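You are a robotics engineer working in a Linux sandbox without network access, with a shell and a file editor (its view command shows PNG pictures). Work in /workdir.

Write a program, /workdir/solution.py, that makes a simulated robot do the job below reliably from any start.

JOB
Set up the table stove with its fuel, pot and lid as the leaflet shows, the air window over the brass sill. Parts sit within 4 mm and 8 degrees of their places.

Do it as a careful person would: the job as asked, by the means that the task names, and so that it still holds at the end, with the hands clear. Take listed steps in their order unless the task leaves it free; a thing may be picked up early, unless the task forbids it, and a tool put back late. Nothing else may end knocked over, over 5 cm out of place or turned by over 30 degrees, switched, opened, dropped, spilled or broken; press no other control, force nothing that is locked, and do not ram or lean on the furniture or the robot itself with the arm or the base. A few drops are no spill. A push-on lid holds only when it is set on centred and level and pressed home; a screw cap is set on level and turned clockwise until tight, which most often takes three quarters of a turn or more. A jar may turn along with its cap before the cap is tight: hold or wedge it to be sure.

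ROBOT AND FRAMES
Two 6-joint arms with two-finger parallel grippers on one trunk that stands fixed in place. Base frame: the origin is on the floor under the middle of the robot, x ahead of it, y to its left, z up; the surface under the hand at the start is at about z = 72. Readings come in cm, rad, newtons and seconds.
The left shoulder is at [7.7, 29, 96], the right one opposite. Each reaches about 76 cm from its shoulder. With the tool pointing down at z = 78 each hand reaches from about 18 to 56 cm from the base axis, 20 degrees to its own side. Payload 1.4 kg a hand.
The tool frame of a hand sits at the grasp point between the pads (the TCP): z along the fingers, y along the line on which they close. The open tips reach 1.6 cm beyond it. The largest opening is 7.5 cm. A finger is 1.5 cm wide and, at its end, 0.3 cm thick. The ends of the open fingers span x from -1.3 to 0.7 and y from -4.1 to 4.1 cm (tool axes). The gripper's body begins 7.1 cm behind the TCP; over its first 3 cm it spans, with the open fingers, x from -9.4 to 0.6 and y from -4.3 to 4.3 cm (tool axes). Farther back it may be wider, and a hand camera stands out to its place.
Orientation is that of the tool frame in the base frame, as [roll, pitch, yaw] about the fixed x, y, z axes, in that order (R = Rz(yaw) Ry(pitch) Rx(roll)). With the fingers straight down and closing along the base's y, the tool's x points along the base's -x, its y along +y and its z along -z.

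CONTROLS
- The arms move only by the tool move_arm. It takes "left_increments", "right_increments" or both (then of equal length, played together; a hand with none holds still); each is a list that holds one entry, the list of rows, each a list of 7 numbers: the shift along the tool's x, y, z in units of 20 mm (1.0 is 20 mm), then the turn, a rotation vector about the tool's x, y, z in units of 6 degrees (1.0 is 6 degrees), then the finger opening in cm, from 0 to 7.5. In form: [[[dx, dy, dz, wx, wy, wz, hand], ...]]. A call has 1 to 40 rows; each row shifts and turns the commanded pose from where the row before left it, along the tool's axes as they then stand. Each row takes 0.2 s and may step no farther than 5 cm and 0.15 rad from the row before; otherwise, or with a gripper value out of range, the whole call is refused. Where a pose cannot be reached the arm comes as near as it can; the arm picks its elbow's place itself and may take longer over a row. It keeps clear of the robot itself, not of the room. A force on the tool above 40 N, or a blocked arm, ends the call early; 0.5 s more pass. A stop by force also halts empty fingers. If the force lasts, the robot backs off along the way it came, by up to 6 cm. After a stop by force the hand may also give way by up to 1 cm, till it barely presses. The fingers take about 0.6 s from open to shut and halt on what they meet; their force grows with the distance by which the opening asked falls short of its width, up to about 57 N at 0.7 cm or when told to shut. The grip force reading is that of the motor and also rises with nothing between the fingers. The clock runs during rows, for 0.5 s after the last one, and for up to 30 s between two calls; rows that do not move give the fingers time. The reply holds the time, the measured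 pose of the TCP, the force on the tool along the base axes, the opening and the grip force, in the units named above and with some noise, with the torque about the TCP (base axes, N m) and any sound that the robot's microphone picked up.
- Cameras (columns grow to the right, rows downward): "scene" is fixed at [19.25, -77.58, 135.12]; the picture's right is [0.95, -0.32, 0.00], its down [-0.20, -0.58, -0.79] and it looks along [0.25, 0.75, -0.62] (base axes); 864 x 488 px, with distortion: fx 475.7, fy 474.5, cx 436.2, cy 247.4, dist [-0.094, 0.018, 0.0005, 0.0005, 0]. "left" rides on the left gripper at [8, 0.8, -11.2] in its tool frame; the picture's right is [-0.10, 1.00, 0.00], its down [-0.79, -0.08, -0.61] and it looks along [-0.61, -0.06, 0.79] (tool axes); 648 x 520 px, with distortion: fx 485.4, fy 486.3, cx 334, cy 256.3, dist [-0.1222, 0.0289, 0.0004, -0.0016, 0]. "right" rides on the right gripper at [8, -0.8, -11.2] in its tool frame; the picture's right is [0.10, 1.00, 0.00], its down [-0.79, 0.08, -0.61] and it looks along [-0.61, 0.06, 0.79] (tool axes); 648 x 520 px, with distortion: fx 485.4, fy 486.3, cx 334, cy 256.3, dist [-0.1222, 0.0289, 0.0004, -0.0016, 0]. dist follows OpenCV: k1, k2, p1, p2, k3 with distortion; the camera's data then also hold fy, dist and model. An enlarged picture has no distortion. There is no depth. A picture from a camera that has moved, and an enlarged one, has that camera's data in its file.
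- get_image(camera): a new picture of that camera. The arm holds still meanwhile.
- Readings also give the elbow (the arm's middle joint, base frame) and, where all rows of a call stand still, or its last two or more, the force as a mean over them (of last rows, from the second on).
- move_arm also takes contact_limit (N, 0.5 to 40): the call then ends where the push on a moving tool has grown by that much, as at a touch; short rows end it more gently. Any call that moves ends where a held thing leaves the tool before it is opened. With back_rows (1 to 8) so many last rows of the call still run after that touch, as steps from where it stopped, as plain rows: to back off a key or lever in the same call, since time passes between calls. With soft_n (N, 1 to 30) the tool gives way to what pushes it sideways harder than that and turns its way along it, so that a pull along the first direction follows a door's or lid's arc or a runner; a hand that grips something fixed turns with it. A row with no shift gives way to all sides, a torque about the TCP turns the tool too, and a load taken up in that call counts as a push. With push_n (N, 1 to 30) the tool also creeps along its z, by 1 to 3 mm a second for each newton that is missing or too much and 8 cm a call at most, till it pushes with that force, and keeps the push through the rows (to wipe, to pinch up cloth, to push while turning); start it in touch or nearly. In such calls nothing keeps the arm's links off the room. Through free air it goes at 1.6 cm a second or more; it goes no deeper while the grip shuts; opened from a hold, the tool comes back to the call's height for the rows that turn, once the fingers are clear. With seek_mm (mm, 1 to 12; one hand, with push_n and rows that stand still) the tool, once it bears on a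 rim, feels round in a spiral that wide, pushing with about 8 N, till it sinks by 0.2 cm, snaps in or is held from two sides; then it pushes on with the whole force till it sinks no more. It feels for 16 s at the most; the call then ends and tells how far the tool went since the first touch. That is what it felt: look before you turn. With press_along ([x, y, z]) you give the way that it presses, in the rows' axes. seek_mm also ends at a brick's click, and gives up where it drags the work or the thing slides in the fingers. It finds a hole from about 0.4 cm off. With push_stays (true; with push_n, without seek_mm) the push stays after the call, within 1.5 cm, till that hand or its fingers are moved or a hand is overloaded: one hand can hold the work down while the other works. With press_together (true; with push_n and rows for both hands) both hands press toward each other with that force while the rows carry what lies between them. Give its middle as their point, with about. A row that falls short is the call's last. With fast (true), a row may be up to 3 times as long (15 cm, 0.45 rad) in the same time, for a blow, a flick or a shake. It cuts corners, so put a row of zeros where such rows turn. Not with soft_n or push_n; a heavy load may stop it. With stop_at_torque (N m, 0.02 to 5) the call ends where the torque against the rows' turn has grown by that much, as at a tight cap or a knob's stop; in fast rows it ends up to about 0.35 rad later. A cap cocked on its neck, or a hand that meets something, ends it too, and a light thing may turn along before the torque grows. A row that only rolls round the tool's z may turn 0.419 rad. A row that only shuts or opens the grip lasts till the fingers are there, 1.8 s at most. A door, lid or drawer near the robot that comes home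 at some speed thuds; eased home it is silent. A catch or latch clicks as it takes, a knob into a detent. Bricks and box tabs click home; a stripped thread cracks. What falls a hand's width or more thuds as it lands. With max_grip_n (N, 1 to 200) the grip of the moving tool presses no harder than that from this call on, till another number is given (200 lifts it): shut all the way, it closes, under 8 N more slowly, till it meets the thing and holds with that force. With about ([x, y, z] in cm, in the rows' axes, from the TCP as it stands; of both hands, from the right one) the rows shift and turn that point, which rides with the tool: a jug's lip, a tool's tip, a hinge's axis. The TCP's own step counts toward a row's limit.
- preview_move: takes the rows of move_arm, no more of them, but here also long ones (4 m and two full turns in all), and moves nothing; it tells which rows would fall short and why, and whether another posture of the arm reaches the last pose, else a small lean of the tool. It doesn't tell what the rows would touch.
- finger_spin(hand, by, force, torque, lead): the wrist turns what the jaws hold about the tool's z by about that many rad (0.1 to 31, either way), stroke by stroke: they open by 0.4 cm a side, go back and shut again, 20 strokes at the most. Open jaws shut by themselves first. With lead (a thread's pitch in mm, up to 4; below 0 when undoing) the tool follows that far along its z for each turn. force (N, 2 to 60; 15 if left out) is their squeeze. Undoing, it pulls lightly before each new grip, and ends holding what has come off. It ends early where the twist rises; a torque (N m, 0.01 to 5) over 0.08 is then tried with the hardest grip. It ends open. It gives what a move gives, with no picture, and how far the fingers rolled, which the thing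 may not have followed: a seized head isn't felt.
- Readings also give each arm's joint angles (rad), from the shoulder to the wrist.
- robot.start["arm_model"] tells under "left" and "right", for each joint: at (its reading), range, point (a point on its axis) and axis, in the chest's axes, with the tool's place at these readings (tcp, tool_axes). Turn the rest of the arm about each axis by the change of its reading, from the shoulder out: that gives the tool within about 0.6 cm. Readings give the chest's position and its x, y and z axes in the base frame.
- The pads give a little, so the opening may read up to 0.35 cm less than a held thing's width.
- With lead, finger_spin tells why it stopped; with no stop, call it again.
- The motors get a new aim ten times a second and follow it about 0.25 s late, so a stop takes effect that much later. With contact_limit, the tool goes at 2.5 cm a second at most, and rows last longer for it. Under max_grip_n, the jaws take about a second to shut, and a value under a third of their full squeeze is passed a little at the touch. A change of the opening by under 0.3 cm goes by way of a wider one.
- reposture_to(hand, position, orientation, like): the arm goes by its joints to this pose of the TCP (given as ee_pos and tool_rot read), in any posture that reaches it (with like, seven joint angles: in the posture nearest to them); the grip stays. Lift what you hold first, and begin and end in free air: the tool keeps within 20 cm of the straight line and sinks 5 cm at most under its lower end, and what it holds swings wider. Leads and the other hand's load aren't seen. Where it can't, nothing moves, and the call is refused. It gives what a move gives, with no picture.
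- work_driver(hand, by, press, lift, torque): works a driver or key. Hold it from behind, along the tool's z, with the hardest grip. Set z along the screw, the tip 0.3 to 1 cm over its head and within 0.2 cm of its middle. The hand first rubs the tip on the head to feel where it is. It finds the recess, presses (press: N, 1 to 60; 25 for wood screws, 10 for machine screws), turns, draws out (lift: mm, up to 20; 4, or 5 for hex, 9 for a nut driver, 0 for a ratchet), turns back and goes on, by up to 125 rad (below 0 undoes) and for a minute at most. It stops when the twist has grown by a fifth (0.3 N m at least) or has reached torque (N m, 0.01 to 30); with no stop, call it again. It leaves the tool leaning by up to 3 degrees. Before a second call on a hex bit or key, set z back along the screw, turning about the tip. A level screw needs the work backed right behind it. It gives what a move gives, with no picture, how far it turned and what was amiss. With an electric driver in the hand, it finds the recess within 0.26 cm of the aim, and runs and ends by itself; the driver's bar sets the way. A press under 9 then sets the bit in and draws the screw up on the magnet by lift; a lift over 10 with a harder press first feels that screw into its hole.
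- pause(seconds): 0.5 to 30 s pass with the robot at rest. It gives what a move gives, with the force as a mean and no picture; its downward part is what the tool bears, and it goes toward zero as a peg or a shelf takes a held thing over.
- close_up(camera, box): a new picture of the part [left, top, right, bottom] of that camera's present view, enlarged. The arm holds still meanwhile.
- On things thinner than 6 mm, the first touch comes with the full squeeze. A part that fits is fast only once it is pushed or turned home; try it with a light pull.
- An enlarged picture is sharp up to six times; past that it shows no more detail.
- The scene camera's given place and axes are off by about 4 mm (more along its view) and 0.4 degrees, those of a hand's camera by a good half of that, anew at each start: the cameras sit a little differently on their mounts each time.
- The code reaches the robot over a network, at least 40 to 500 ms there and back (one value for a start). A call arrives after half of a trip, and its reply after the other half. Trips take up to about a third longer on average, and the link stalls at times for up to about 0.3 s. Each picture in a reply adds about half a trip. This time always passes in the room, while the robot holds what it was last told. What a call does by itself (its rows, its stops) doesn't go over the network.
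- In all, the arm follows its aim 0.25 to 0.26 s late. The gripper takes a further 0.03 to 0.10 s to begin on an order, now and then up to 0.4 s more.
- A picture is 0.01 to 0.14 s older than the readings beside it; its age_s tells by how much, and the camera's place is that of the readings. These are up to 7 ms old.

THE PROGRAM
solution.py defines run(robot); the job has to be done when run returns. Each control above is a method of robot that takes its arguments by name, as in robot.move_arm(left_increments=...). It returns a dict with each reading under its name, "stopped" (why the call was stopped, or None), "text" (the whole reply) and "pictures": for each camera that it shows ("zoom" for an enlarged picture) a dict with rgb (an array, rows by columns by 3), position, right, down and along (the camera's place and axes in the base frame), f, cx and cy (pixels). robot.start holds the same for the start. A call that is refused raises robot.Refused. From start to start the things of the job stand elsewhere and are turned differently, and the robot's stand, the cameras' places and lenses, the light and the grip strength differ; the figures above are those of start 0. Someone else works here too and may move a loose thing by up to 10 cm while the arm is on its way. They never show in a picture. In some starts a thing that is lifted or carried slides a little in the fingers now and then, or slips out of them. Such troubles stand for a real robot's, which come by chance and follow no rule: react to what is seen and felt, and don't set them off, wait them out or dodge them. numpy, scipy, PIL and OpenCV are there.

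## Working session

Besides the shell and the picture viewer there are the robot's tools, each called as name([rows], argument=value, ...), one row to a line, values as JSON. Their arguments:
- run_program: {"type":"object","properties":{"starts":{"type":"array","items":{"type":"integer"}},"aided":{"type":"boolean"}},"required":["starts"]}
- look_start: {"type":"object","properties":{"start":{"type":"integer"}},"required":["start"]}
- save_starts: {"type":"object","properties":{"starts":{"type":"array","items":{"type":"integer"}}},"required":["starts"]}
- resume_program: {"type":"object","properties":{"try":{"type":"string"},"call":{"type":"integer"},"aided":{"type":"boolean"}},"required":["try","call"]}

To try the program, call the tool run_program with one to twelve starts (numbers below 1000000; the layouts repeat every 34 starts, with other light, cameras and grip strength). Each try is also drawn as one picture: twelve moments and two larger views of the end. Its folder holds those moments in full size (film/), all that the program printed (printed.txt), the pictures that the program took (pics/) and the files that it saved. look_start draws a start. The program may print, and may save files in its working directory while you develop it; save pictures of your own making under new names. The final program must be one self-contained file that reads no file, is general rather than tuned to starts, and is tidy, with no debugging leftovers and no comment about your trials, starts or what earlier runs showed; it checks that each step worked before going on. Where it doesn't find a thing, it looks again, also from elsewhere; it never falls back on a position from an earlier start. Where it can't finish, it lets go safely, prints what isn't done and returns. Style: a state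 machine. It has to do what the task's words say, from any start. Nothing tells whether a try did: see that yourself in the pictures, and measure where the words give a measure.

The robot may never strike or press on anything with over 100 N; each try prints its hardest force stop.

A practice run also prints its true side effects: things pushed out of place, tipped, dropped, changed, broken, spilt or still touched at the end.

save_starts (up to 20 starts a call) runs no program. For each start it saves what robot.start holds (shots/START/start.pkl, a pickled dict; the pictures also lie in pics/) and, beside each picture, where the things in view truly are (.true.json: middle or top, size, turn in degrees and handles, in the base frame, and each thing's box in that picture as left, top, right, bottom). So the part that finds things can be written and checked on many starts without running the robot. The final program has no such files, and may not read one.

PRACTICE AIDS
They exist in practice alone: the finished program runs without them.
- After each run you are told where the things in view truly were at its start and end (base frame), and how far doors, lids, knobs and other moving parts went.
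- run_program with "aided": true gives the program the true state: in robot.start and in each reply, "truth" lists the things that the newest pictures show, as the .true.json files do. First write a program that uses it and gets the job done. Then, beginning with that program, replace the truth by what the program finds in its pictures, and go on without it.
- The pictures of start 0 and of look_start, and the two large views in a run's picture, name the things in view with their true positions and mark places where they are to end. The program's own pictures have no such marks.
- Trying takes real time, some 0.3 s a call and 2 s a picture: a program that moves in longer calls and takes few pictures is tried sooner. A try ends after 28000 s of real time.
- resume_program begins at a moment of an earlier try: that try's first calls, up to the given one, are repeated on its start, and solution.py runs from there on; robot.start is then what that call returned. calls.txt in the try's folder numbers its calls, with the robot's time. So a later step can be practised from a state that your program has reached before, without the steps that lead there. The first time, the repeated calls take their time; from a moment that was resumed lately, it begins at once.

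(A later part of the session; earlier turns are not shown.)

```bash
cd /workdir; cat dev/src/c_view.py dev/src/d_arm.py
```

```text
# --------------------------------------------------------------------------------------
# Pictures, and the fit of a shape's edges to one
# --------------------------------------------------------------------------------------

DIRECTIONS = 8
HALF_CONTRAST = 0.03


def camera_pose(picture):
    axes = np.array([picture["right"], picture["down"], picture["along"]]).T
    return pose(Rotation.from_matrix(axes).as_matrix(), picture["position"])


class View:
    """A picture without its lens distortion."""

    def __init__(self, picture):
        rgb = np.ascontiguousarray(picture["rgb"])
        self.f, self.centre = picture["f"], np.array([picture["cx"], picture["cy"]])
        self.valid = np.ones(rgb.shape[:2], np.uint8)
        if picture.get("dist") is not None:
            border = 24
            lens = np.array([[self.f, 0, self.centre[0]], [0, picture["fy"], self.centre[1]], [0, 0, 1]])
            self.centre = self.centre + border
            ideal = np.array([[self.f, 0, self.centre[0]], [0, self.f, self.centre[1]], [0, 0, 1]])
            size = (rgb.shape[1] + 2 * border, rgb.shape[0] + 2 * border)
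            maps = cv2.initUndistortRectifyMap(lens, np.array(picture["dist"], float), None, ideal, size, cv2.CV_32FC1)
            rgb = cv2.remap(rgb, *maps, cv2.INTER_CUBIC, borderMode=cv2.BORDER_REPLICATE)
            self.valid = cv2.remap(self.valid, *maps, cv2.INTER_NEAREST)
        self.valid = cv2.erode(self.valid, np.ones((5, 5), np.uint8), borderValue=0) > 0
        self.tone = cv2.GaussianBlur(np.log(rgb.astype(np.float32) + 25), (0, 0), 0.7)
        self.told = camera_pose(picture)

    def project(self, spots):
        return spots[..., :2] / np.maximum(spots[..., 2:], 0.5) * self.f + self.centre

    def indices(self, spots):
        """Rows and columns of these points in the camera's axes. The picture's rim is never valid."""
        pixels = np.clip(self.project(spots) + 0.5, 0, np.array(self.valid.shape[::-1]) - 1).astype(int)
        return pixels[..., 1], pixels[..., 0]

    def shows(self, spots):
        return self.valid[self.indices(spots)] & (spots[..., 2] > 1)

    @cached_property
    def edge_maps(self):
        """For ever coarser cells: whether an edge of each direction passes nearby, less the clutter around."""
        dx, dy = cv2.Sobel(self.tone, -1, 1, 0, scale=1 / 8), cv2.Sobel(self.tone, -1, 0, 1, scale=1 / 8)
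        cos, sin = (dx * dx - dy * dy).sum(-1), 2 * (dx * dy).sum(-1)
        power = np.hypot(cos, sin) + 1e-9
        strength = self.valid * power / (power + HALF_CONTRAST ** 2)
        angles = np.arange(DIRECTIONS, dtype=np.float32) * np.float32(2 * np.pi / DIRECTIONS)
        agreement = (cos / power)[..., None] * np.cos(angles) + (sin / power)[..., None] * np.sin(angles)
        layer = np.clip(2.2 * agreement - 1, 0, 1) * strength[..., None]
        maps = []
        for _ in range(6):
            layer = cv2.dilate(layer, np.ones((3, 3)) if not maps else np.ones((2, 2)))
            near = cv2.GaussianBlur(layer, (0, 0), 0.9)
            maps.append(near - 0.6 * cv2.blur(near, (11, 11)))
            layer = np.ascontiguousarray(np.pad(layer, ((0, 1), (0, 1), (0, 0)), "edge")[1::2, 1::2])
        return maps

    def contrast(self, pixels, normals, reach):
        """How fast the colour changes along each normal, at whole pixels out to `reach` both ways."""
        steps = np.arange(-reach - 1, reach + 2)[None, :, None] * normals[:, None, :]
        along = normals[:, ::-1] * [1.5, -1.5]
        profile = 0
        for side in (-1, 0, 1):
            spots = ((pixels + side * along)[:, None, :] + steps).astype(np.float32)
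            profile = profile + cv2.remap(self.tone, spots[..., 0], spots[..., 1], cv2.INTER_LINEAR,
                                          borderMode=cv2.BORDER_REPLICATE) / 3
        return length(profile[:, 2:] - profile[:, :-2]) / 2


def image_edges(view, relative, points, directions):
    """Pixels and normals of edge points, and how a small move of the shape shifts them along the normals."""
    spots, along = apply(relative, points), directions @ relative[:3, :3].T
    pixels = view.project(spots)
    normals = unit((view.project(spots + 0.01 * along) - pixels)[:, ::-1] * [1, -1])
    depth = np.maximum(spots[:, 2:], 0.5)
    push = np.c_[normals, -(normals * spots[:, :2]).sum(1) / depth[:, 0]] * view.f / depth @ relative[:3, :3]
    return pixels, normals, np.c_[push, np.cross(points, push)]


def contrast_peaks(contrast, most=6):
    """Offsets (pixels) and weights of the strongest edges along each normal."""
    left, middle, right = contrast[:, :-2], contrast[:, 1:-1], contrast[:, 2:]
    strength = np.where((middle > left) & (middle >= right), middle ** 2, 0)
    offset = np.arange(middle.shape[1]) - (middle.shape[1] - 1) / 2
    offset = offset + np.clip(0.5 * (left - right) / (left - 2 * middle + right - 1e-9), -0.5, 0.5)
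    best = np.argsort(-strength, axis=1)[:, :most]
    strength = np.take_along_axis(strength, best, 1)
    return np.take_along_axis(offset, best, 1), strength / (strength + HALF_CONTRAST ** 2)


@dataclass
class Match:
    """A shape's pose in a camera's axes, and what the picture says for it."""
    pose: np.ndarray
    score: float = 0.0
    share: float = 0.0
    weight: np.ndarray = None
    pull: np.ndarray = None


class EdgeFit:
    """Fits a shape to a view. `hidden` tells which points in the camera's axes other things cover."""

    FEWEST_POINTS = 14

    def __init__(self, view, shape, hidden):
        self.view, self.shape, self.hidden = view, shape, hidden

    def visible(self, relative):
        points, directions = self.shape.edges_from(inverse(relative)[:3, 3])
        spots = apply(relative, points)
        seen = self.view.shows(spots)
        seen[seen] = ~self.hidden(spots[seen])
        return points[seen], directions[seen], seen.mean() if seen.any() else 0.0

    def match(self, start, doubt):
        """The best pose near `start`, which has the covariance `doubt`."""
        points, directions, share = self.visible(start)
        if len(points) < self.FEWEST_POINTS:
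            return Match(start, share=share)
        pick = np.linspace(0, len(points) - 1, min(len(points), 150)).astype(int)
        result = Match(self.search(start, doubt, points[pick], directions[pick]))
        for widths in ((2.0, 1.6, 1.3, 1.0), (1.3, 1.0, 1.0, 1.0)):
            result = self.refine(result.pose, start, np.linalg.inv(doubt), widths)
        return result

    def search(self, start, doubt, points, directions):
        """Lets a swarm of poses climb from the coarse edge maps to the fine ones."""
        random, root = np.random.default_rng(0), np.linalg.cholesky(doubt)
        _, normals, slopes = image_edges(self.view, start, points, directions)
        bins = np.round(np.arctan2(normals[:, 1], normals[:, 0]) * DIRECTIONS / np.pi).astype(int) % DIRECTIONS
        effect = root.T @ slopes.T @ slopes @ root / len(points)
        coarsest = int(np.clip(np.log2(np.sqrt(np.trace(effect)) / 2 + 1e-9), 0, len(self.view.edge_maps) - 1))
        swarm, scatter = np.zeros((1, 6)), 1.3 * np.eye(6)
        for level in (coarsest, *range(coarsest, -1, -1), 0):
            count = 1500 if len(swarm) == 1 else 600
            young = swarm[random.integers(len(swarm), size=count)] + random.normal(size=(count, 6)) @ scatter.T
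            swarm = np.vstack([swarm, young])
            steps = swarm @ root.T
            turns = start[:3, :3] @ Rotation.from_rotvec(steps[:, 3:]).as_matrix()
            rows, columns = self.view.indices(points @ turns.transpose(0, 2, 1) + apply(start, steps[:, :3])[:, None])
            scores = self.view.edge_maps[level][rows >> level, columns >> level, bins].mean(axis=1)
            swarm = swarm[np.argsort(0.002 * (swarm ** 2).sum(1) - scores)[:25]]
            scatter = np.linalg.cholesky(np.linalg.inv(np.eye(6) + effect / (0.6 * 2 ** level) ** 2))
        return start @ nudge(root @ swarm[0])

    def refine(self, relative, start, firmness, widths):
        """Draws the edge points to the nearby peaks of contrast."""
        points, directions, share = self.visible(relative)
        if len(points) < self.FEWEST_POINTS:
            return Match(relative, share=share)
        pixels, normals, slopes = image_edges(self.view, relative, points, directions)
        blur = np.maximum(0.9, 0.025 * self.view.f / apply(relative, points)[:, 2:])
        reach = int(4 + 5 * np.median(blur))
        offsets, weights = contrast_peaks(self.view.contrast(pixels, normals, reach))
        home, step = difference(relative, start), np.zeros(6)
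        for width in widths:
            votes = weights * np.exp(-0.5 * ((offsets - slopes @ step[:, None]) / (width * blur)) ** 2)
            votes /= (votes.sum(1, keepdims=True) + 0.1) * (width * blur) ** 2 * max(1, len(points) / 60)
            weight, pull = slopes.T @ (slopes * votes.sum(1, keepdims=True)), slopes.T @ (votes * offsets).sum(1)
            step = np.linalg.solve(weight + firmness, pull + firmness @ home)
        hits = (weights * np.exp(-0.5 * ((offsets - slopes @ step[:, None]) / (1.3 * blur)) ** 2)).max(axis=1)
        chance = np.minimum(1, weights.sum(1) * 1.3 * blur[:, 0] * np.sqrt(2 * np.pi) / (2 * reach - 1))
        return Match(relative @ nudge(step), (hits - 0.5 * chance).mean(), share, weight, pull - weight @ step)


# --------------------------------------------------------------------------------------
# The robot's body, as solids for what it hides and as balls for what it may touch
# --------------------------------------------------------------------------------------

OPEN = 7.5
FINGER = np.array([(1.6, 0.45, -0.8, 0.27), (-1.45, 0.7, -2.95, 0.6), (-5.2, 0.7, -5.4, 2.17),
                   (-6.4, 0.7, -7.0, 2.7)])  # cross-sections: z, near x, far x, thickness
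PALM = Shape([block((-9.4, 1.0), (-6, 6), (-10, -6.4))])
SHOULDERS = Shape([block((-8, 15.5), (-44, 44), (83, 89))])


def finger_solids(width, sections=FINGER):
    return [Convex([(x, side * (width / 2 + y), z) for z, near, far, thickness in pair
                    for x in (near, far) for y in (0, thickness)])
            for side in (-1, 1) for pair in zip(sections, sections[1:])]


def finger_outline(width):
    """The fingers with only those edges that stand out against the background."""
    shape = Shape(finger_solids(width, FINGER[:3]))
    shape.rows = shape.rows[shape.points[:, 2] > FINGER[2, 0] + 0.2] * np.r_[np.ones(10), 0]
    shape.points = shape.rows[:, :3]
    return shape


def hand_balls(width):
    """Rows of centre and radius, in the tool's axes."""
    balls = []
    for z in (1.4, 0.6, -0.4, -1.5, -2.8, -4.2, -5.8):
        near, far, thickness = (np.interp(-z, -FINGER[:, 0], column) for column in FINGER.T[1:])
        balls += [(x, side * (width + thickness) / 2, z, thickness / 2)
                  for x in np.linspace(far + thickness / 2, near - thickness / 2, 4) for side in (-1, 1)]
    balls += [(x, y, -8.3, 2) for x in (-8, -4.4, -0.8) for y in (-4, -1.3, 1.3, 4)]
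    balls += [(-4.4, 0, z, 3.6) for z in (-12, -15)] + [(x, 0, -12.5, 1.3) for x in (0.5, 3, 5.5)]
    return np.array(balls + [(8.5, 0, -11.9, 2.7)])


def moved(frame, balls):
    return np.c_[apply(frame, balls[:, :3]), balls[:, 3]]


def link_balls(kin, q):
    points = kin.frames(q)[0]
    centres = np.vstack([np.linspace(points[i], points[i + 1], count) for i, count in ((1, 7), (2, 7), (3, 3))])
    return np.c_[centres, np.full(len(centres), 5.0)]


# --------------------------------------------------------------------------------------
# One arm: moves in joint space, with the friction and the load's sag led ahead
# --------------------------------------------------------------------------------------

STIFFNESS = np.array([80.0, 80.0, 80.0, 10.0, 10.0, 10.0])
DEAD_BAND = np.array([0.008, 0.026, 0.02, 0.021, 0.018, 0.016])
WIND_UP = np.array([0.45, 0.05, 0.05, 0.045, 0.13, 0.09])


class Interrupted(Exception):
    """A move ended before its last row."""


class Arm:
    """Its angles `q` are those of the joint readings, which differ from the true ones by a few degrees."""

    def __init__(self, robot, side):
        self.robot, self.side = robot, side
        self.kin = Kinematics(robot.start["arm_model"][side], robot.start["chest position"])
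        self.band, self.tuned = DEAD_BAND.copy(), False
        self.opening, self.weight, self.weight_at = OPEN, 0.0, np.zeros(3)
        self.command, self.aim = self.motor_angles(robot.start), None
        self.read(robot.start)

    def motor_angles(self, reply):
        """The joint readings, sharpened by the finer reading of the TCP."""
        q = np.array(reply[self.side + "_joint angles"])[JOINT_SLOTS]
        tool, lever = self.kin.forward(q), self.kin.jacobian(q)[:3]
        gain = lever.T @ np.linalg.inv(lever @ lever.T + np.eye(3) * (0.012 / 0.0006) ** 2)
        return q + gain @ (reply[self.side + "_ee_pos"] - tool[:3, 3])

    def read(self, reply):
        self.motors = self.motor_angles(reply)
        self.q = self.motors - WIND_UP * np.clip(self.command - self.motors, -1.5 * DEAD_BAND, 1.5 * DEAD_BAND)
        self.width = reply[self.side + "_width"]

    def rest(self, q, push=0.0):
        """The command under which the joints at q bear no friction, and press down with `push` newtons."""
        jacobian, lever = self.kin.jacobian(q), self.kin.forward(q)[:3, :3] @ self.weight_at
        return q + (self.weight - push) * np.r_[Z, np.cross(lever, Z)] @ jacobian / 100 / STIFFNESS

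    def send(self, commands, **options):
        rows, aim, self.aim = [], self.kin.forward(self.command), None
        for command in commands:
            goal = self.kin.forward(command)
            step = difference(aim, goal)
            for left in range(int(max(length(step[:3]) / 4.5, length(step[3:]) / 0.14)) + 1, 0, -1):
                step = difference(aim, goal) / left
                aim = aim @ nudge(step)
                rows.append([*(step[:3] / 2), *(step[3:] / (6 * DEG)), self.opening])
        for first in range(0, len(rows), 40):
            reply = self.robot.move_arm(**{self.side + "_increments": [rows[first:first + 40]]}, **options)
            self.command = self.motor_angles(reply) if reply["stopped"] else commands[-1]
            self.read(reply)
            if reply["stopped"]:
                self.tuned = False
                raise Interrupted(reply["stopped"])

    def follow(self, path, relax=True, push=0.0):
        """Runs the joints through `path`, one entry a row, each led by its dead band."""
        at, way, commands = self.q if self.aim is None else self.aim, np.zeros(6), []
        for q in path:
            moves = np.abs(q - at) > np.where(way * (q - at) > 0, 0, 0.002)
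            at, way = np.where(moves, q, at), np.where(moves, np.sign(q - at), way)
            commands.append(self.rest(at, push) + way * self.band)
        self.send(commands + commands[-1:] * 2 + [self.rest(at)] * relax)
        self.aim = None if relax else at

    def travel(self, path, speed, relax=True):
        """Follows a path at `speed` cm a row, easing in and out."""
        path = np.vstack([self.q, path])
        points = np.array([self.kin.forward(q)[:3, 3] for q in path])
        rows = np.maximum(length(np.diff(points, axis=0)) / speed, np.abs(np.diff(path, axis=0)).max(1) * 30 / speed)
        marks = np.r_[0, np.cumsum(rows + 1e-6)]
        times = np.linspace(0, 1, int(1.3 * marks[-1]) + 4)[1:]
        times = marks[-1] * (times - 0.8 * np.sin(2 * np.pi * times) / (2 * np.pi))
        self.follow(np.array([np.interp(times, marks, column) for column in path.T]).T, relax)

    def relax(self):
        self.send([self.rest(self.q)])

    def grip(self, opening, force=200):
        self.opening = float(np.clip(opening, 0, OPEN))
        self.send([self.command] * 4, max_grip_n=force)

    def tune(self):
        """Rocks the joints in free air, to learn their dead bands and where the motors really aim."""
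        centre, swing = self.rest(self.q), 2.0 * DEAD_BAND
        self.send([centre + swing * share for share in (-0.5, -1, -1, 0, 0.4, 0.6, 0.8, 1, 1, 1)])
        high = self.motors
        self.send([centre - swing * share for share in (0, 0.4, 0.6, 0.8, 1, 1, 1)])
        self.band = np.clip(swing - (high - self.motors) / 2, 0.6 * DEAD_BAND, 1.5 * DEAD_BAND)
        self.command = self.rest((high + self.motors) / 2) - swing
        self.tuned = True
        self.relax()
```

```bash
cd /workdir; cat dev/src/e_parts.py dev/src/f_belief.py
```

```text
# --------------------------------------------------------------------------------------
# The parts. Each stands on z = 0; the base's sill and the stove's window look along -y
# --------------------------------------------------------------------------------------

TABLE = 72.0


def base_shape():
    frame = [(6.1, 1.38), (6.97, 1.38), (6.97, 2.03), (6.28, 2.03), (6.1, 1.83)]
    return Shape([block((-8.8, 8.8), (-8.8, 8.8), (0, 1.38), radius=0.2),
                  *(solid([(side * out, out, z) for out, z in frame for side in (-1, 1)], k) for k in range(4)),
                  block((-1.8, 1.8), (-6.07, -4.84), (1.38, 2.6), radius=0.08),
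                  Lathe([(0, 1.38), (0.48, 1.38), (0.48, 4.25), (0.28, 4.7), (0, 4.7)], smooth=(2,))])


def stove_shape():
    solids = [block((-6, -2.03), (-6, -4.8), (0, 3.05)), block((2.03, 4.8), (-6, -4.8), (0, 3.05))]
    for k in range(4):
        solids.append(block((-6, 4.8), (-6, -4.8), (0 if k else 3.05, 7.4), k))
        for end, side in ((-6, -1), (4.8, 1)):
            merlon = [(end, 7.4), (end, 8.2), (side * 0.58, 8.2), (side * 0.42, 8.04), (side * 0.42, 7.4)]
            solids.append(solid([(x, y, z) for x, z in merlon for y in (-6, -4.8)], k))
    return Shape(solids)


@dataclass
class Looks:
    """How to tell a thing in a picture. Colours are brightness, blueness and greenness against the table's."""
    colour: tuple
    tolerance: tuple
    patch: np.ndarray           # points that show this colour, however the thing is turned
    surround: np.ndarray        # points that do not
    yaws: tuple = (0,)          # turns to try, in degrees
    mark: np.ndarray = None     # points that tell the front from the other three sides


@dataclass
class Hold:
    """How to grip a part."""
    spots: list                 # where the pads meet it: (x, y, heading of the tool, bank of the jaws)
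    tip: float                  # height of the finger tips
    width: float
    force: float
    weight: float
    steepest: int = 45          # degrees by which the fingers may lean


@dataclass
class Seat:
    """Where a part belongs on its support: the heights of its foot, and the turns at which it fits."""
    support: str
    rest: float
    entry: float                # from here down, the support guides it
    yaws: tuple
    guide: float                # radius of the edge that has to go in


@dataclass
class Part:
    shape: Shape
    looks: Looks
    hold: Hold = None
    seat: Seat = None


ANY_YAW, QUARTERS = tuple(range(0, 360, 15)), (0, 90, 180, 270)


def across(headings):
    return [(0, 0, heading * DEG, 0) for heading in headings]


def by_wall(radius, bearings, flare=0.0):
    return [(radius * np.cos(bearing * DEG), radius * np.sin(bearing * DEG), (bearing + side * 90) * DEG, side * flare)
            for bearing in bearings for side in (-1, 1)]


def rings(*circles):
    return np.vstack([ring(radius, height) for radius, height in circles])


def leaflet_face(ups, sideways):
    return np.array([(15 * up, y, 26.5 * up) for up in ups for y in sideways])


PARTS = {
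    "base": Part(
        base_shape(),
        Looks((-0.28, 0.7, -0.07), (0.25, 0.16, 0.06), rings((3.5, 1.4), (7.9, 1.4)), ring(13, 0), (0, 30, 60),
              grid((-1.2, -0.4, 0.4, 1.2), (-5.7, -5.2), (2.6,)))),
    "pan": Part(
        Shape([Lathe([(0.55, 0), (4.4, 0), (4.4, 0.78), (4.15, 0.78), (4.15, 0.27), (1.3, 0.27), (1.3, 1.8),
                      (0.55, 1.8)])]),
        Looks((0.3, 0.45, -0.09), (0.35, 0.17, 0.045), rings((2.6, 0.4), (3.8, 0.5)), ring(5.5, 0.3)),
        Hold(across(ANY_YAW), 0.65, 2.6, 30, 0.5), Seat("base", 1.38, 4.7, ANY_YAW, 0.55)),
    "cup": Part(
        Shape([Lathe([(0, 0), (1.6, 0), (1.6, 1.76), (2.45, 1.76), (2.45, 3.1), (2.24, 3.1), (2.04, 2.9),
                      (2.04, 2.0), (0, 2.0)])]),
        Looks((-0.15, -0.27, 0.08), (0.45, 0.22, 0.06), rings((1, 2.6), (2, 2.8)), ring(4, 2)),
        Hold(across(ANY_YAW), 1.4, 4.9, 30, 0.5), Seat("pan", 1.8, 3.32, ANY_YAW, 0.55)),
    "tablet": Part(
        Shape([Lathe([(0, 0), (1.9, 0), (1.9, 1.3), (1.88, 2.3), (1.78, 2.4), (0, 2.4)], smooth=(3,))]),
        Looks((0.2, 1.05, 0), (0.3, 0.2, 0.08), rings((0.7, 2.3), (1.5, 2.2)), ring(3.2, 2)),
        Hold(across(ANY_YAW), 1.25, 3.8, 20, 0.3), Seat("cup", 2.0, 3.1, ANY_YAW, 1.9)),
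    "stove": Part(
        stove_shape(),
        Looks((0.05, 0.45, 0), (0.35, 0.18, 0.04), rings((5.5, 7.8), (5.5, 4)), ring(10.5, 4), (0, 30, 60),
              grid((-1.3, -0.4, 0.4, 1.3), (-5.9, -4.9), (0.5, 1.2, 1.9))),
        Hold(by_wall(5.4, QUARTERS), 5.3, 1.2, 200, 3.5), Seat("base", 1.38, 2.6, (0,), 6.0)),
    "trivet": Part(
        Shape([Lathe([(2.24, 0), (2.88, 0), (2.88, 1.6), (2.43, 1.6), (2.24, 1.4)]),
               *(block((2.6, 6.3), (-0.36, 0.36), (0, 1.6), k, 0.1) for k in range(4))]),
        Looks((-0.62, 0.58, -0.07), (0.27, 0.17, 0.06), ring(2.55, 1.1, 32), rings((0.5, 0.8), (5, 0.8)), (0, 30, 60)),
        Hold(across((45, 135, 225, 315)), 0.4, 5.76, 40, 1.0), Seat("stove", 7.4, 8.2, QUARTERS, 5.4)),
    "pot": Part(
        Shape([Lathe([(0, 0), (2.1, 0), (2.1, 0.5), (3.8, 0.5), (5.78, 1.27), (6.6, 2.68), (6.8, 5.7), (6.4, 5.7),
                      (6.25, 2.8), (5.5, 1.57), (3.8, 0.9), (0, 0.9)], smooth=(3, 4, 5, 8, 9, 10))]),
        Looks((-0.68, 0.68, -0.06), (0.3, 0.17, 0.06), rings((3, 4), (6, 4.5)), ring(8.5, 3.5)),
        Hold(by_wall(6.53, ANY_YAW, 3.5 * DEG), 3.4, 0.4, 200, 3.0), Seat("trivet", 1.1, 1.6, ANY_YAW, 2.1)),
    "lid": Part(
        Shape([Lathe([(0, 0), (6.2, 0), (6.2, 0.78), (7.1, 0.78), (7.1, 1.6), (0, 1.6)]),
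               block((-5.5, 5.5), (-0.7, 0.7), (1.6, 3.8), radius=0.08)]),
        Looks((-0.22, 0.27, -0.09), (0.22, 0.13, 0.04), rings((3, 1.6), (6.3, 1.5)), ring(8.5, 1),
              (0, 30, 60, 90, 120, 150)),
        Hold([(x, 0, heading, 0) for x in (0, -1.5, 1.5, -3, 3) for heading in (0, np.pi)], 2.0, 1.4, 200, 1.0, 75),
        Seat("pot", 4.92, 5.7, (0, 180), 6.2)),
    "leaflet": Part(
        Shape([solid([(x + thick, y, z) for x, z in ((0, 0), (15, 26.5)) for thick in (0, 0.3) for y in (-21, 21)])]),
        Looks((0.3, 0.65, 0), (0.3, 0.16, 0.06), leaflet_face((0.06, 0.25, 0.5, 0.9), (-19, -12, -4, 4, 12, 19)),
              np.vstack([leaflet_face((0.1, 0.3, 0.5), (-24, 24)), grid((-2.5,), range(-18, 19, 6), (0,))]),
              (-20, 0, 20))),
}
ORDER = [name for name, part in PARTS.items() if part.seat]


# --------------------------------------------------------------------------------------
# What is known of the poses of the parts, the cameras and the arms: one Kalman filter
# --------------------------------------------------------------------------------------

JOINT_ERROR = np.array([1.2, 1.0, 1.5, 2.5, 2.0, 1.5]) * DEG     # the same in every posture
JOINT_DRIFT = np.array([0.25, 0.25, 0.3, 0.4, 0.35, 0.35]) * DEG  # changes with the posture
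MODEL_ERROR = 0.025

ANYWHERE = spread(10, 0.02, 0.002, 0.5)
IN_HAND = spread(0.25, 0.2, 0.04, 0.04)
SET_DOWN = spread(0.2, 0.15, 0.025, 0.04)
PUSHED = spread(0.5, 0.001, 0.0001, 0.07)


@dataclass
class Estimate:
    """A pose, and how it changes with the filter's unknowns."""
    pose: np.ndarray
    slope: np.ndarray

    def __matmul__(self, other):
        return Estimate(self.pose @ other.pose, adjoint(inverse(other.pose)) @ self.slope + other.slope)

    def inverse(self):
        return Estimate(inverse(self.pose), -adjoint(self.pose) @ self.slope)


class Belief:
    """A tree of poses. A thing's parent is the room (None), a hand ("left", "right") or a part."""

    def __init__(self, arms, pictures):
        self.arms, self.links, self.parents = arms, {}, {}
        self.errors = {(side, kind): np.zeros(6) for side in arms for kind in ("fixed", "drift")}
        self.anchors = {side: arm.q for side, arm in arms.items()}
        names = [*self.errors, *(camera + " camera" for camera in pictures), *PARTS]
        self.slots = {name: slice(6 * i, 6 * i + 6) for i, name in enumerate(names)}
        self.cov = np.zeros((6 * len(names), 6 * len(names)))
        self.attach("scene camera", None, camera_pose(pictures["scene"]), spread(0.45, 0.7, 0.008, 0.008))
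        for side, arm in arms.items():
            mount = inverse(arm.kin.forward(arm.motors)) @ camera_pose(pictures[side])
            self.attach(side + " camera", side, mount, spread(0.25, 0.3, 0.005, 0.005))
            self.loosen((side, "fixed"), np.diag(JOINT_ERROR ** 2))
            self.loosen((side, "drift"), np.diag(JOINT_DRIFT ** 2))
        self.told = dict(self.links)

    def attach(self, name, parent, link, doubt):
        self.parents[name], self.links[name] = parent, link
        self.transform(name, np.zeros((6, 6)))
        self.loosen(name, doubt)

    def hand_over(self, name, parent, doubt):
        """Gives a part another parent without moving it."""
        self.attach(name, parent, inverse(self.pose(parent)) @ self.pose(name), doubt)

    def loosen(self, name, doubt):
        self.cov[self.slots[name], self.slots[name]] += doubt

    def transform(self, name, matrix):
        self.cov[self.slots[name]] = matrix @ self.cov[self.slots[name]]
        self.cov[:, self.slots[name]] = self.cov[:, self.slots[name]] @ matrix.T

    def turn_about_z(self, name, angle):
        self.links[name] = self.links[name] @ upright(0, 0, 0, angle)
        self.transform(name, adjoint(upright(0, 0, 0, -angle)))

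    def memory(self, side, q):
        return np.exp(-length(q - self.anchors[side]) / 1.2)

    def offset(self, side, q):
        """True joint angles less their readings."""
        return self.errors[side, "fixed"] + self.errors[side, "drift"] * self.memory(side, q)[..., None]

    def true_angles(self, side):
        return self.arms[side].q + self.offset(side, self.arms[side].q)

    def readings(self, side, q):
        """The readings at which the joints truly stand at q."""
        return q - self.offset(side, q - self.offset(side, q))

    def catch_up(self):
        """Forgets as much of the arms' drift as their moves have outdated."""
        for side, arm in self.arms.items():
            kept = 0.98 * self.memory(side, arm.q)
            self.errors[side, "drift"] *= kept
            self.transform((side, "drift"), kept * np.eye(6))
            self.loosen((side, "drift"), (1 - kept ** 2) * np.diag(JOINT_DRIFT ** 2))
            self.anchors[side] = arm.q

    def estimate(self, name):
        slope = np.zeros((6, len(self.cov)))
        if name is None:
            return Estimate(np.eye(4), slope)
        if name in self.arms:
            kin, q = self.arms[name].kin, self.true_angles(name)
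            tool = kin.forward(q)
            for kind in ("fixed", "drift"):
                slope[:, self.slots[name, kind]] = np.kron(np.eye(2), tool[:3, :3].T) @ kin.jacobian(q)
            return Estimate(tool, slope)
        slope[:, self.slots[name]] = np.eye(6)
        return self.estimate(self.parents[name]) @ Estimate(self.links[name], slope)

    def pose(self, name):
        return self.estimate(name).pose

    def doubt(self, estimate):
        return estimate.slope @ self.cov @ estimate.slope.T

    def viewpoint(self, camera, view):
        """The camera's estimate for one picture, which may be an enlarged part of its view."""
        name, told = camera + " camera", self.told[camera + " camera"]
        if camera in self.arms:
            told = self.arms[camera].kin.forward(self.arms[camera].motors) @ told
        return self.estimate(name) @ Estimate(inverse(told) @ view.told, np.zeros((6, len(self.cov))))

    def seen_from(self, camera, view, name):
        return self.viewpoint(camera, view).inverse() @ self.estimate(name)

    def update(self, camera, view, name, match, extent):
        """Takes in a match, allowing for a shape that is a little larger, smaller or askew."""
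        eye = inverse(match.pose)[:3, 3]
        error = spread(1, 1, 2 / extent, 1 / extent)
        error[:3, :3] += np.outer(eye, eye) / extent ** 2
        damping = np.linalg.inv(np.eye(6) + match.weight @ error * MODEL_ERROR ** 2)
        weight, done = damping @ match.weight, np.zeros(len(self.cov))
        for _ in range(3):
            seen = self.seen_from(camera, view, name)
            gain = self.cov @ seen.slope.T @ np.linalg.inv(np.eye(6) + weight @ self.doubt(seen))
            step = gain @ (damping @ match.pull + weight @ (difference(seen.pose, match.pose) + seen.slope @ done))
            for key in self.errors:
                self.errors[key] += (step - done)[self.slots[key]]
            for key in self.links:
                self.links[key] = self.links[key] @ nudge((step - done)[self.slots[key]])
            done = step
        self.cov -= gain @ weight @ seen.slope @ self.cov
        self.cov = (self.cov + self.cov.T) / 2

    def things(self):
        return {name: self.pose(name) for name in PARTS if name in self.links}

    def held_by(self, side):
        return next((name for name in PARTS if self.parents.get(name) == side), None)

    def body(self, side):
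        """The balls of an arm and its hand, as they stand."""
        arm, q = self.arms[side], self.true_angles(side)
        return np.vstack([link_balls(arm.kin, q), moved(arm.kin.forward(q), hand_balls(arm.width))])
```

```bash
cd /workdir; cat dev/src/g_eyes.py
```

```text
# --------------------------------------------------------------------------------------
# Looking: follow the known parts from picture to picture, and find the missing ones
# --------------------------------------------------------------------------------------

FAIR_SCORE, GOOD_SCORE = 0.25, 0.34
COLOUR_AXES = np.array([[1 / 3, 1 / 3, 1 / 3], [-1, 0, 1], [-0.5, 1, -0.5]], np.float32).T
WOOD, WOOD_TOLERANCE = (0, 0.03, -0.01), (0.3, 0.1, 0.035)
TABLE_XS, TABLE_YS = np.arange(12, 78, 0.7), np.arange(-64, 58, 0.7)


def bell(colours, middle, tolerance):
    return np.exp(-0.5 * (((colours - np.float32(middle)) / np.float32(tolerance)) ** 2).sum(-1))


class Blockers:
    """All that may stand between a camera and a part."""

    def __init__(self, belief, camera):
        self.solids = [(name, PARTS[name].shape, frame, 0.15) for name, frame in belief.things().items()]
        self.solids.append((None, SHOULDERS, np.eye(4), 0.5))
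        for side, arm in belief.arms.items():
            grow = 0.15 if side == camera else 0.3
            for shape in (PALM, *finger_solids(arm.width)):
                self.solids.append((side, shape, belief.pose(side), grow))
        balls = np.vstack([belief.body(side) for side in belief.arms if side != camera])
        self.balls = balls[balls[:, 3] > 1.25]

    def hide(self, eye, points, but=()):
        hidden = passes_through(eye, points, self.balls[:, :3], self.balls[:, 3] + 0.5)
        for name, shape, frame, grow in self.solids:
            if name not in but:
                hidden |= shape.hides(apply(inverse(frame), eye), apply(inverse(frame), points), grow)
        return hidden


class Shot:
    """One picture, with what was believed when it was taken."""

    def __init__(self, belief, camera, picture):
        self.belief, self.camera, self.view = belief, camera, View(picture)

    def frame(self):
        return self.belief.viewpoint(self.camera, self.view).pose

    def seen(self, name):
        return self.belief.seen_from(self.camera, self.view, name)

    def fit(self, name):
        frame, blockers = self.frame(), Blockers(self.belief, self.camera)
        return EdgeFit(self.view, PARTS[name].shape,
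                       lambda spots: blockers.hide(frame[:3, 3], apply(frame, spots), but=[name]))

    def accept(self, name, match):
        self.belief.update(self.camera, self.view, name, match, PARTS[name].shape.extent)

    @cached_property
    def clear(self):
        """Where the robot itself does not cover the table."""
        rows, columns = self.view.valid.shape
        pixels = grid(np.arange(3, columns, 6), np.arange(3, rows, 6), [0])[:, :2]
        frame, rays = self.frame(), np.c_[(pixels - self.view.centre) / self.view.f, np.ones(len(pixels))]
        hidden = Blockers(self.belief, self.camera).hide(frame[:3, 3], apply(frame, 200 * rays), but=PARTS)
        hidden = cv2.dilate(hidden.reshape(-1, len(range(3, rows, 6))).T.astype(np.uint8), np.ones((3, 3)))
        return self.view.valid & (cv2.resize(hidden, (columns, rows), interpolation=cv2.INTER_NEAREST) == 0)

    @cached_property
    def colours(self):
        """The picture's colours against that of the table top."""
        at = self.view.indices(apply(inverse(self.frame()), grid(range(22, 62), range(-40, 34), [TABLE])))
        tones = self.view.tone[at][self.clear[at]]
        tones = tones[(tones[:, 0] > tones[:, 1]) & (tones[:, 0] > tones[:, 2] + 0.25)]
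        return (self.view.tone - (np.median(tones, axis=0) if len(tones) > 20 else (5.15, 5.05, 4.7))) @ COLOUR_AXES

    def likeness(self, looks):
        own = bell(self.colours, looks.colour, looks.tolerance)
        return own / (own + bell(self.colours, WOOD, WOOD_TOLERANCE) + 0.05)

    def candidates(self, name, known):
        """The few places on the table where the colours are most like this thing's."""
        looks, likeness = PARTS[name].looks, self.likeness(PARTS[name].looks)
        places, into_camera = grid(TABLE_XS, TABLE_YS, [TABLE]), inverse(self.frame())
        means = []
        for points in (looks.patch, looks.surround):
            at = self.view.indices(apply(into_camera, places)[:, None] + points @ into_camera[:3, :3].T)
            count = self.clear[at].sum(1)
            means.append((likeness[at] * self.clear[at]).sum(1) / np.maximum(count, 0.6 * len(points)))
        response = means[0] - 0.7 * means[1]
        for other in known:
            middles = apply(inverse(self.belief.pose(other)), places + looks.patch.mean(axis=0) * [1, 1, 0])
            response[length(middles[:, :2]) < 0.8 * length(PARTS[other].looks.patch[:, :2]).min() + 1.5] = 0
        table = cv2.GaussianBlur(response.reshape(len(TABLE_XS), -1), (0, 0), 0.8)
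        peaks = np.flatnonzero((table >= cv2.dilate(table, np.ones((9, 9)))) & (table > 0.25))
        return places[peaks[np.argsort(-table.ravel()[peaks])[:3]]]

    def discover(self, name, known):
        """The best match for a thing that may stand anywhere on the table, and its pose there."""
        part, fit, best = PARTS[name], self.fit(name), (Match(None), None)
        eye = self.belief.viewpoint(self.camera, self.view)
        for place, yaw in itertools.product(self.candidates(name, known), part.looks.yaws):
            guess = upright(*place, yaw * DEG)
            seen = eye.inverse() @ Estimate(guess, 0 * eye.slope)
            sight = unit(inverse(seen.pose)[:3, 3])
            firmness = np.linalg.inv(self.belief.doubt(seen) + spread(10, 0.05, 0.003, 0.18))
            firmness[:3, :3] += (np.eye(3) - np.outer(sight, sight)) / (0.4 + 0.07 * part.shape.radius) ** 2
            match = fit.match(seen.pose, np.linalg.inv(firmness))
            if match.share > 0.5 and match.score > best[0].score:
                best = match, upright(*place, yaw_of(eye.pose @ match.pose))
        return best

    def front_votes(self, name):
        """For each of a thing's four sides, how much this picture speaks for its being the front."""
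        part, relative, votes = PARTS[name], self.seen(name).pose, np.zeros(4)
        blue = self.colours[..., 1]
        for quarter in range(4):
            points = apply(upright(0, 0, 0, quarter * np.pi / 2), part.looks.mark)
            at = self.view.indices(apply(relative, points))
            seen = self.clear[at] & ~self.fit(name).hidden(apply(relative, points))
            if name == "stove":  # the table shows through the window
                eye = inverse(relative)[:3, 3]
                seen &= ~part.shape.hides(eye, points + 0.35 * unit(eye - points))
                marked = blue[at] < 0.2
            else:  # brass on slate
                marked = (blue[at] < 0.4) | (self.colours[at][:, 0] > 0.2)
            votes[quarter] = (2 * marked[seen] - 1).sum() / max(seen.sum(), 6)
        return votes


class Eyes:
    def __init__(self, robot, belief):
        self.robot, self.belief = robot, belief
        self.missing = set(PARTS)
        self.votes = {name: np.zeros(4) for name, part in PARTS.items() if part.looks.mark is not None}

    def knows(self, name):
        """Whether the thing is where it was last seen and, if it has a front, which side that is."""
        votes = self.votes.get(name, np.array([1, 0, 0, 0]))
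        return name not in self.missing and votes[0] >= max(0.5, votes[1:].max() + 1)

    def calibrate(self, side, picture):
        """Learns from the fingers how the hand's camera sits on its mount."""
        shot = Shot(self.belief, side, picture)
        seen, fingers = shot.seen(side), finger_outline(self.belief.arms[side].width)
        fit = EdgeFit(shot.view, fingers, lambda spots: np.zeros(len(spots), bool))
        match = fit.match(seen.pose, self.belief.doubt(seen))
        if match.score > GOOD_SCORE:
            self.belief.update(side, shot.view, side, match, fingers.extent)

    def picture(self, camera, points=None):
        """A new picture, enlarged to these points if they fill little of the view."""
        lens = self.robot.start["pictures"][camera]
        size, middle = np.array(lens["rgb"].shape[1::-1]), np.array([lens["cx"], lens["cy"]])
        if points is not None:
            spots = apply(inverse(self.belief.pose(camera + " camera")), points)
            pixels = np.clip(spots[:, :2] / np.maximum(spots[:, 2:], 1) * lens["f"] + middle, 0, size)
            half = size * max(1 / 12, ((np.ptp(pixels, axis=0) / 2 + 15) / size).max())
            if half[0] < 0.42 * size[0]:
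                centre = np.clip((pixels.min(axis=0) + pixels.max(axis=0)) / 2, half, size - half)
                box = [int(edge) for edge in (*(centre - half), *(centre + half))]
                return self.robot.close_up(camera=camera, box=box)["pictures"]["zoom"]
        return self.robot.get_image(camera=camera)["pictures"][camera]

    def look(self, camera, focus=(), zoom=False):
        """Takes a picture and returns the things recognised in it; those in `focus` may have shifted."""
        things = self.belief.things()
        points = np.vstack([apply(things[name], PARTS[name].shape.points) for name in focus]) if zoom else None
        return self.study(camera, self.picture(camera, points), focus)

    def study(self, camera, picture, focus=()):
        self.belief.catch_up()
        shot = Shot(self.belief, camera, picture)
        names = sorted(self.belief.things(), key=lambda name: (name == "leaflet", -PARTS[name].shape.extent))
        seen = {name for name in names if self.track(shot, name, name in focus)}
        seen |= self.find_missing(shot)
        for name in seen & set(self.votes):
            if self.belief.parents[name] is None and not self.knows(name):
                self.votes[name] += shot.front_votes(name)
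                quarter = self.votes[name].argmax()
                self.votes[name] = np.roll(self.votes[name], -quarter)
                self.belief.turn_about_z(name, quarter * np.pi / 2)
        return seen

    def track(self, shot, name, restless):
        parent = self.belief.parents[name]
        jolt = PUSHED if parent is None else IN_HAND * 2 if parent in self.belief.arms else SET_DOWN
        seen, fit = shot.seen(name), shot.fit(name)
        doubt = self.belief.doubt(seen) + spread(0.03, 0.03, 0.004, 0.005)
        match = fit.match(seen.pose, doubt)
        if match.share < 0.2:
            return False
        if restless or match.score < GOOD_SCORE:
            wider = fit.match(seen.pose, doubt + jolt)
            miss = difference(seen.pose, wider.pose)
            if wider.score > max(GOOD_SCORE, match.score - 0.02) and miss @ np.linalg.solve(doubt, miss) > 25:
                self.belief.loosen(name, jolt)
                match = wider
        if match.score < FAIR_SCORE:
            if match.share > 0.6 and parent is None:
                self.missing.add(name)
            return False
        self.belief.loosen(name, jolt / 400)
        shot.accept(name, match)
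        self.missing.discard(name)
        return True

    def find_missing(self, shot):
        found = set()
        while self.missing:
            known = set(self.belief.things()) - self.missing - {"leaflet"}
            finds = {name: shot.discover(name, known) for name in self.missing}
            name = max(finds, key=lambda key: finds[key][0].score)
            match, place = finds[name]
            if match.score < GOOD_SCORE:
                break
            self.belief.attach(name, None, place, ANYWHERE)
            shot.accept(name, match)
            self.missing.discard(name)
            found.add(name)
            if name in self.votes:
                self.votes[name][:] = 0
        return found
```

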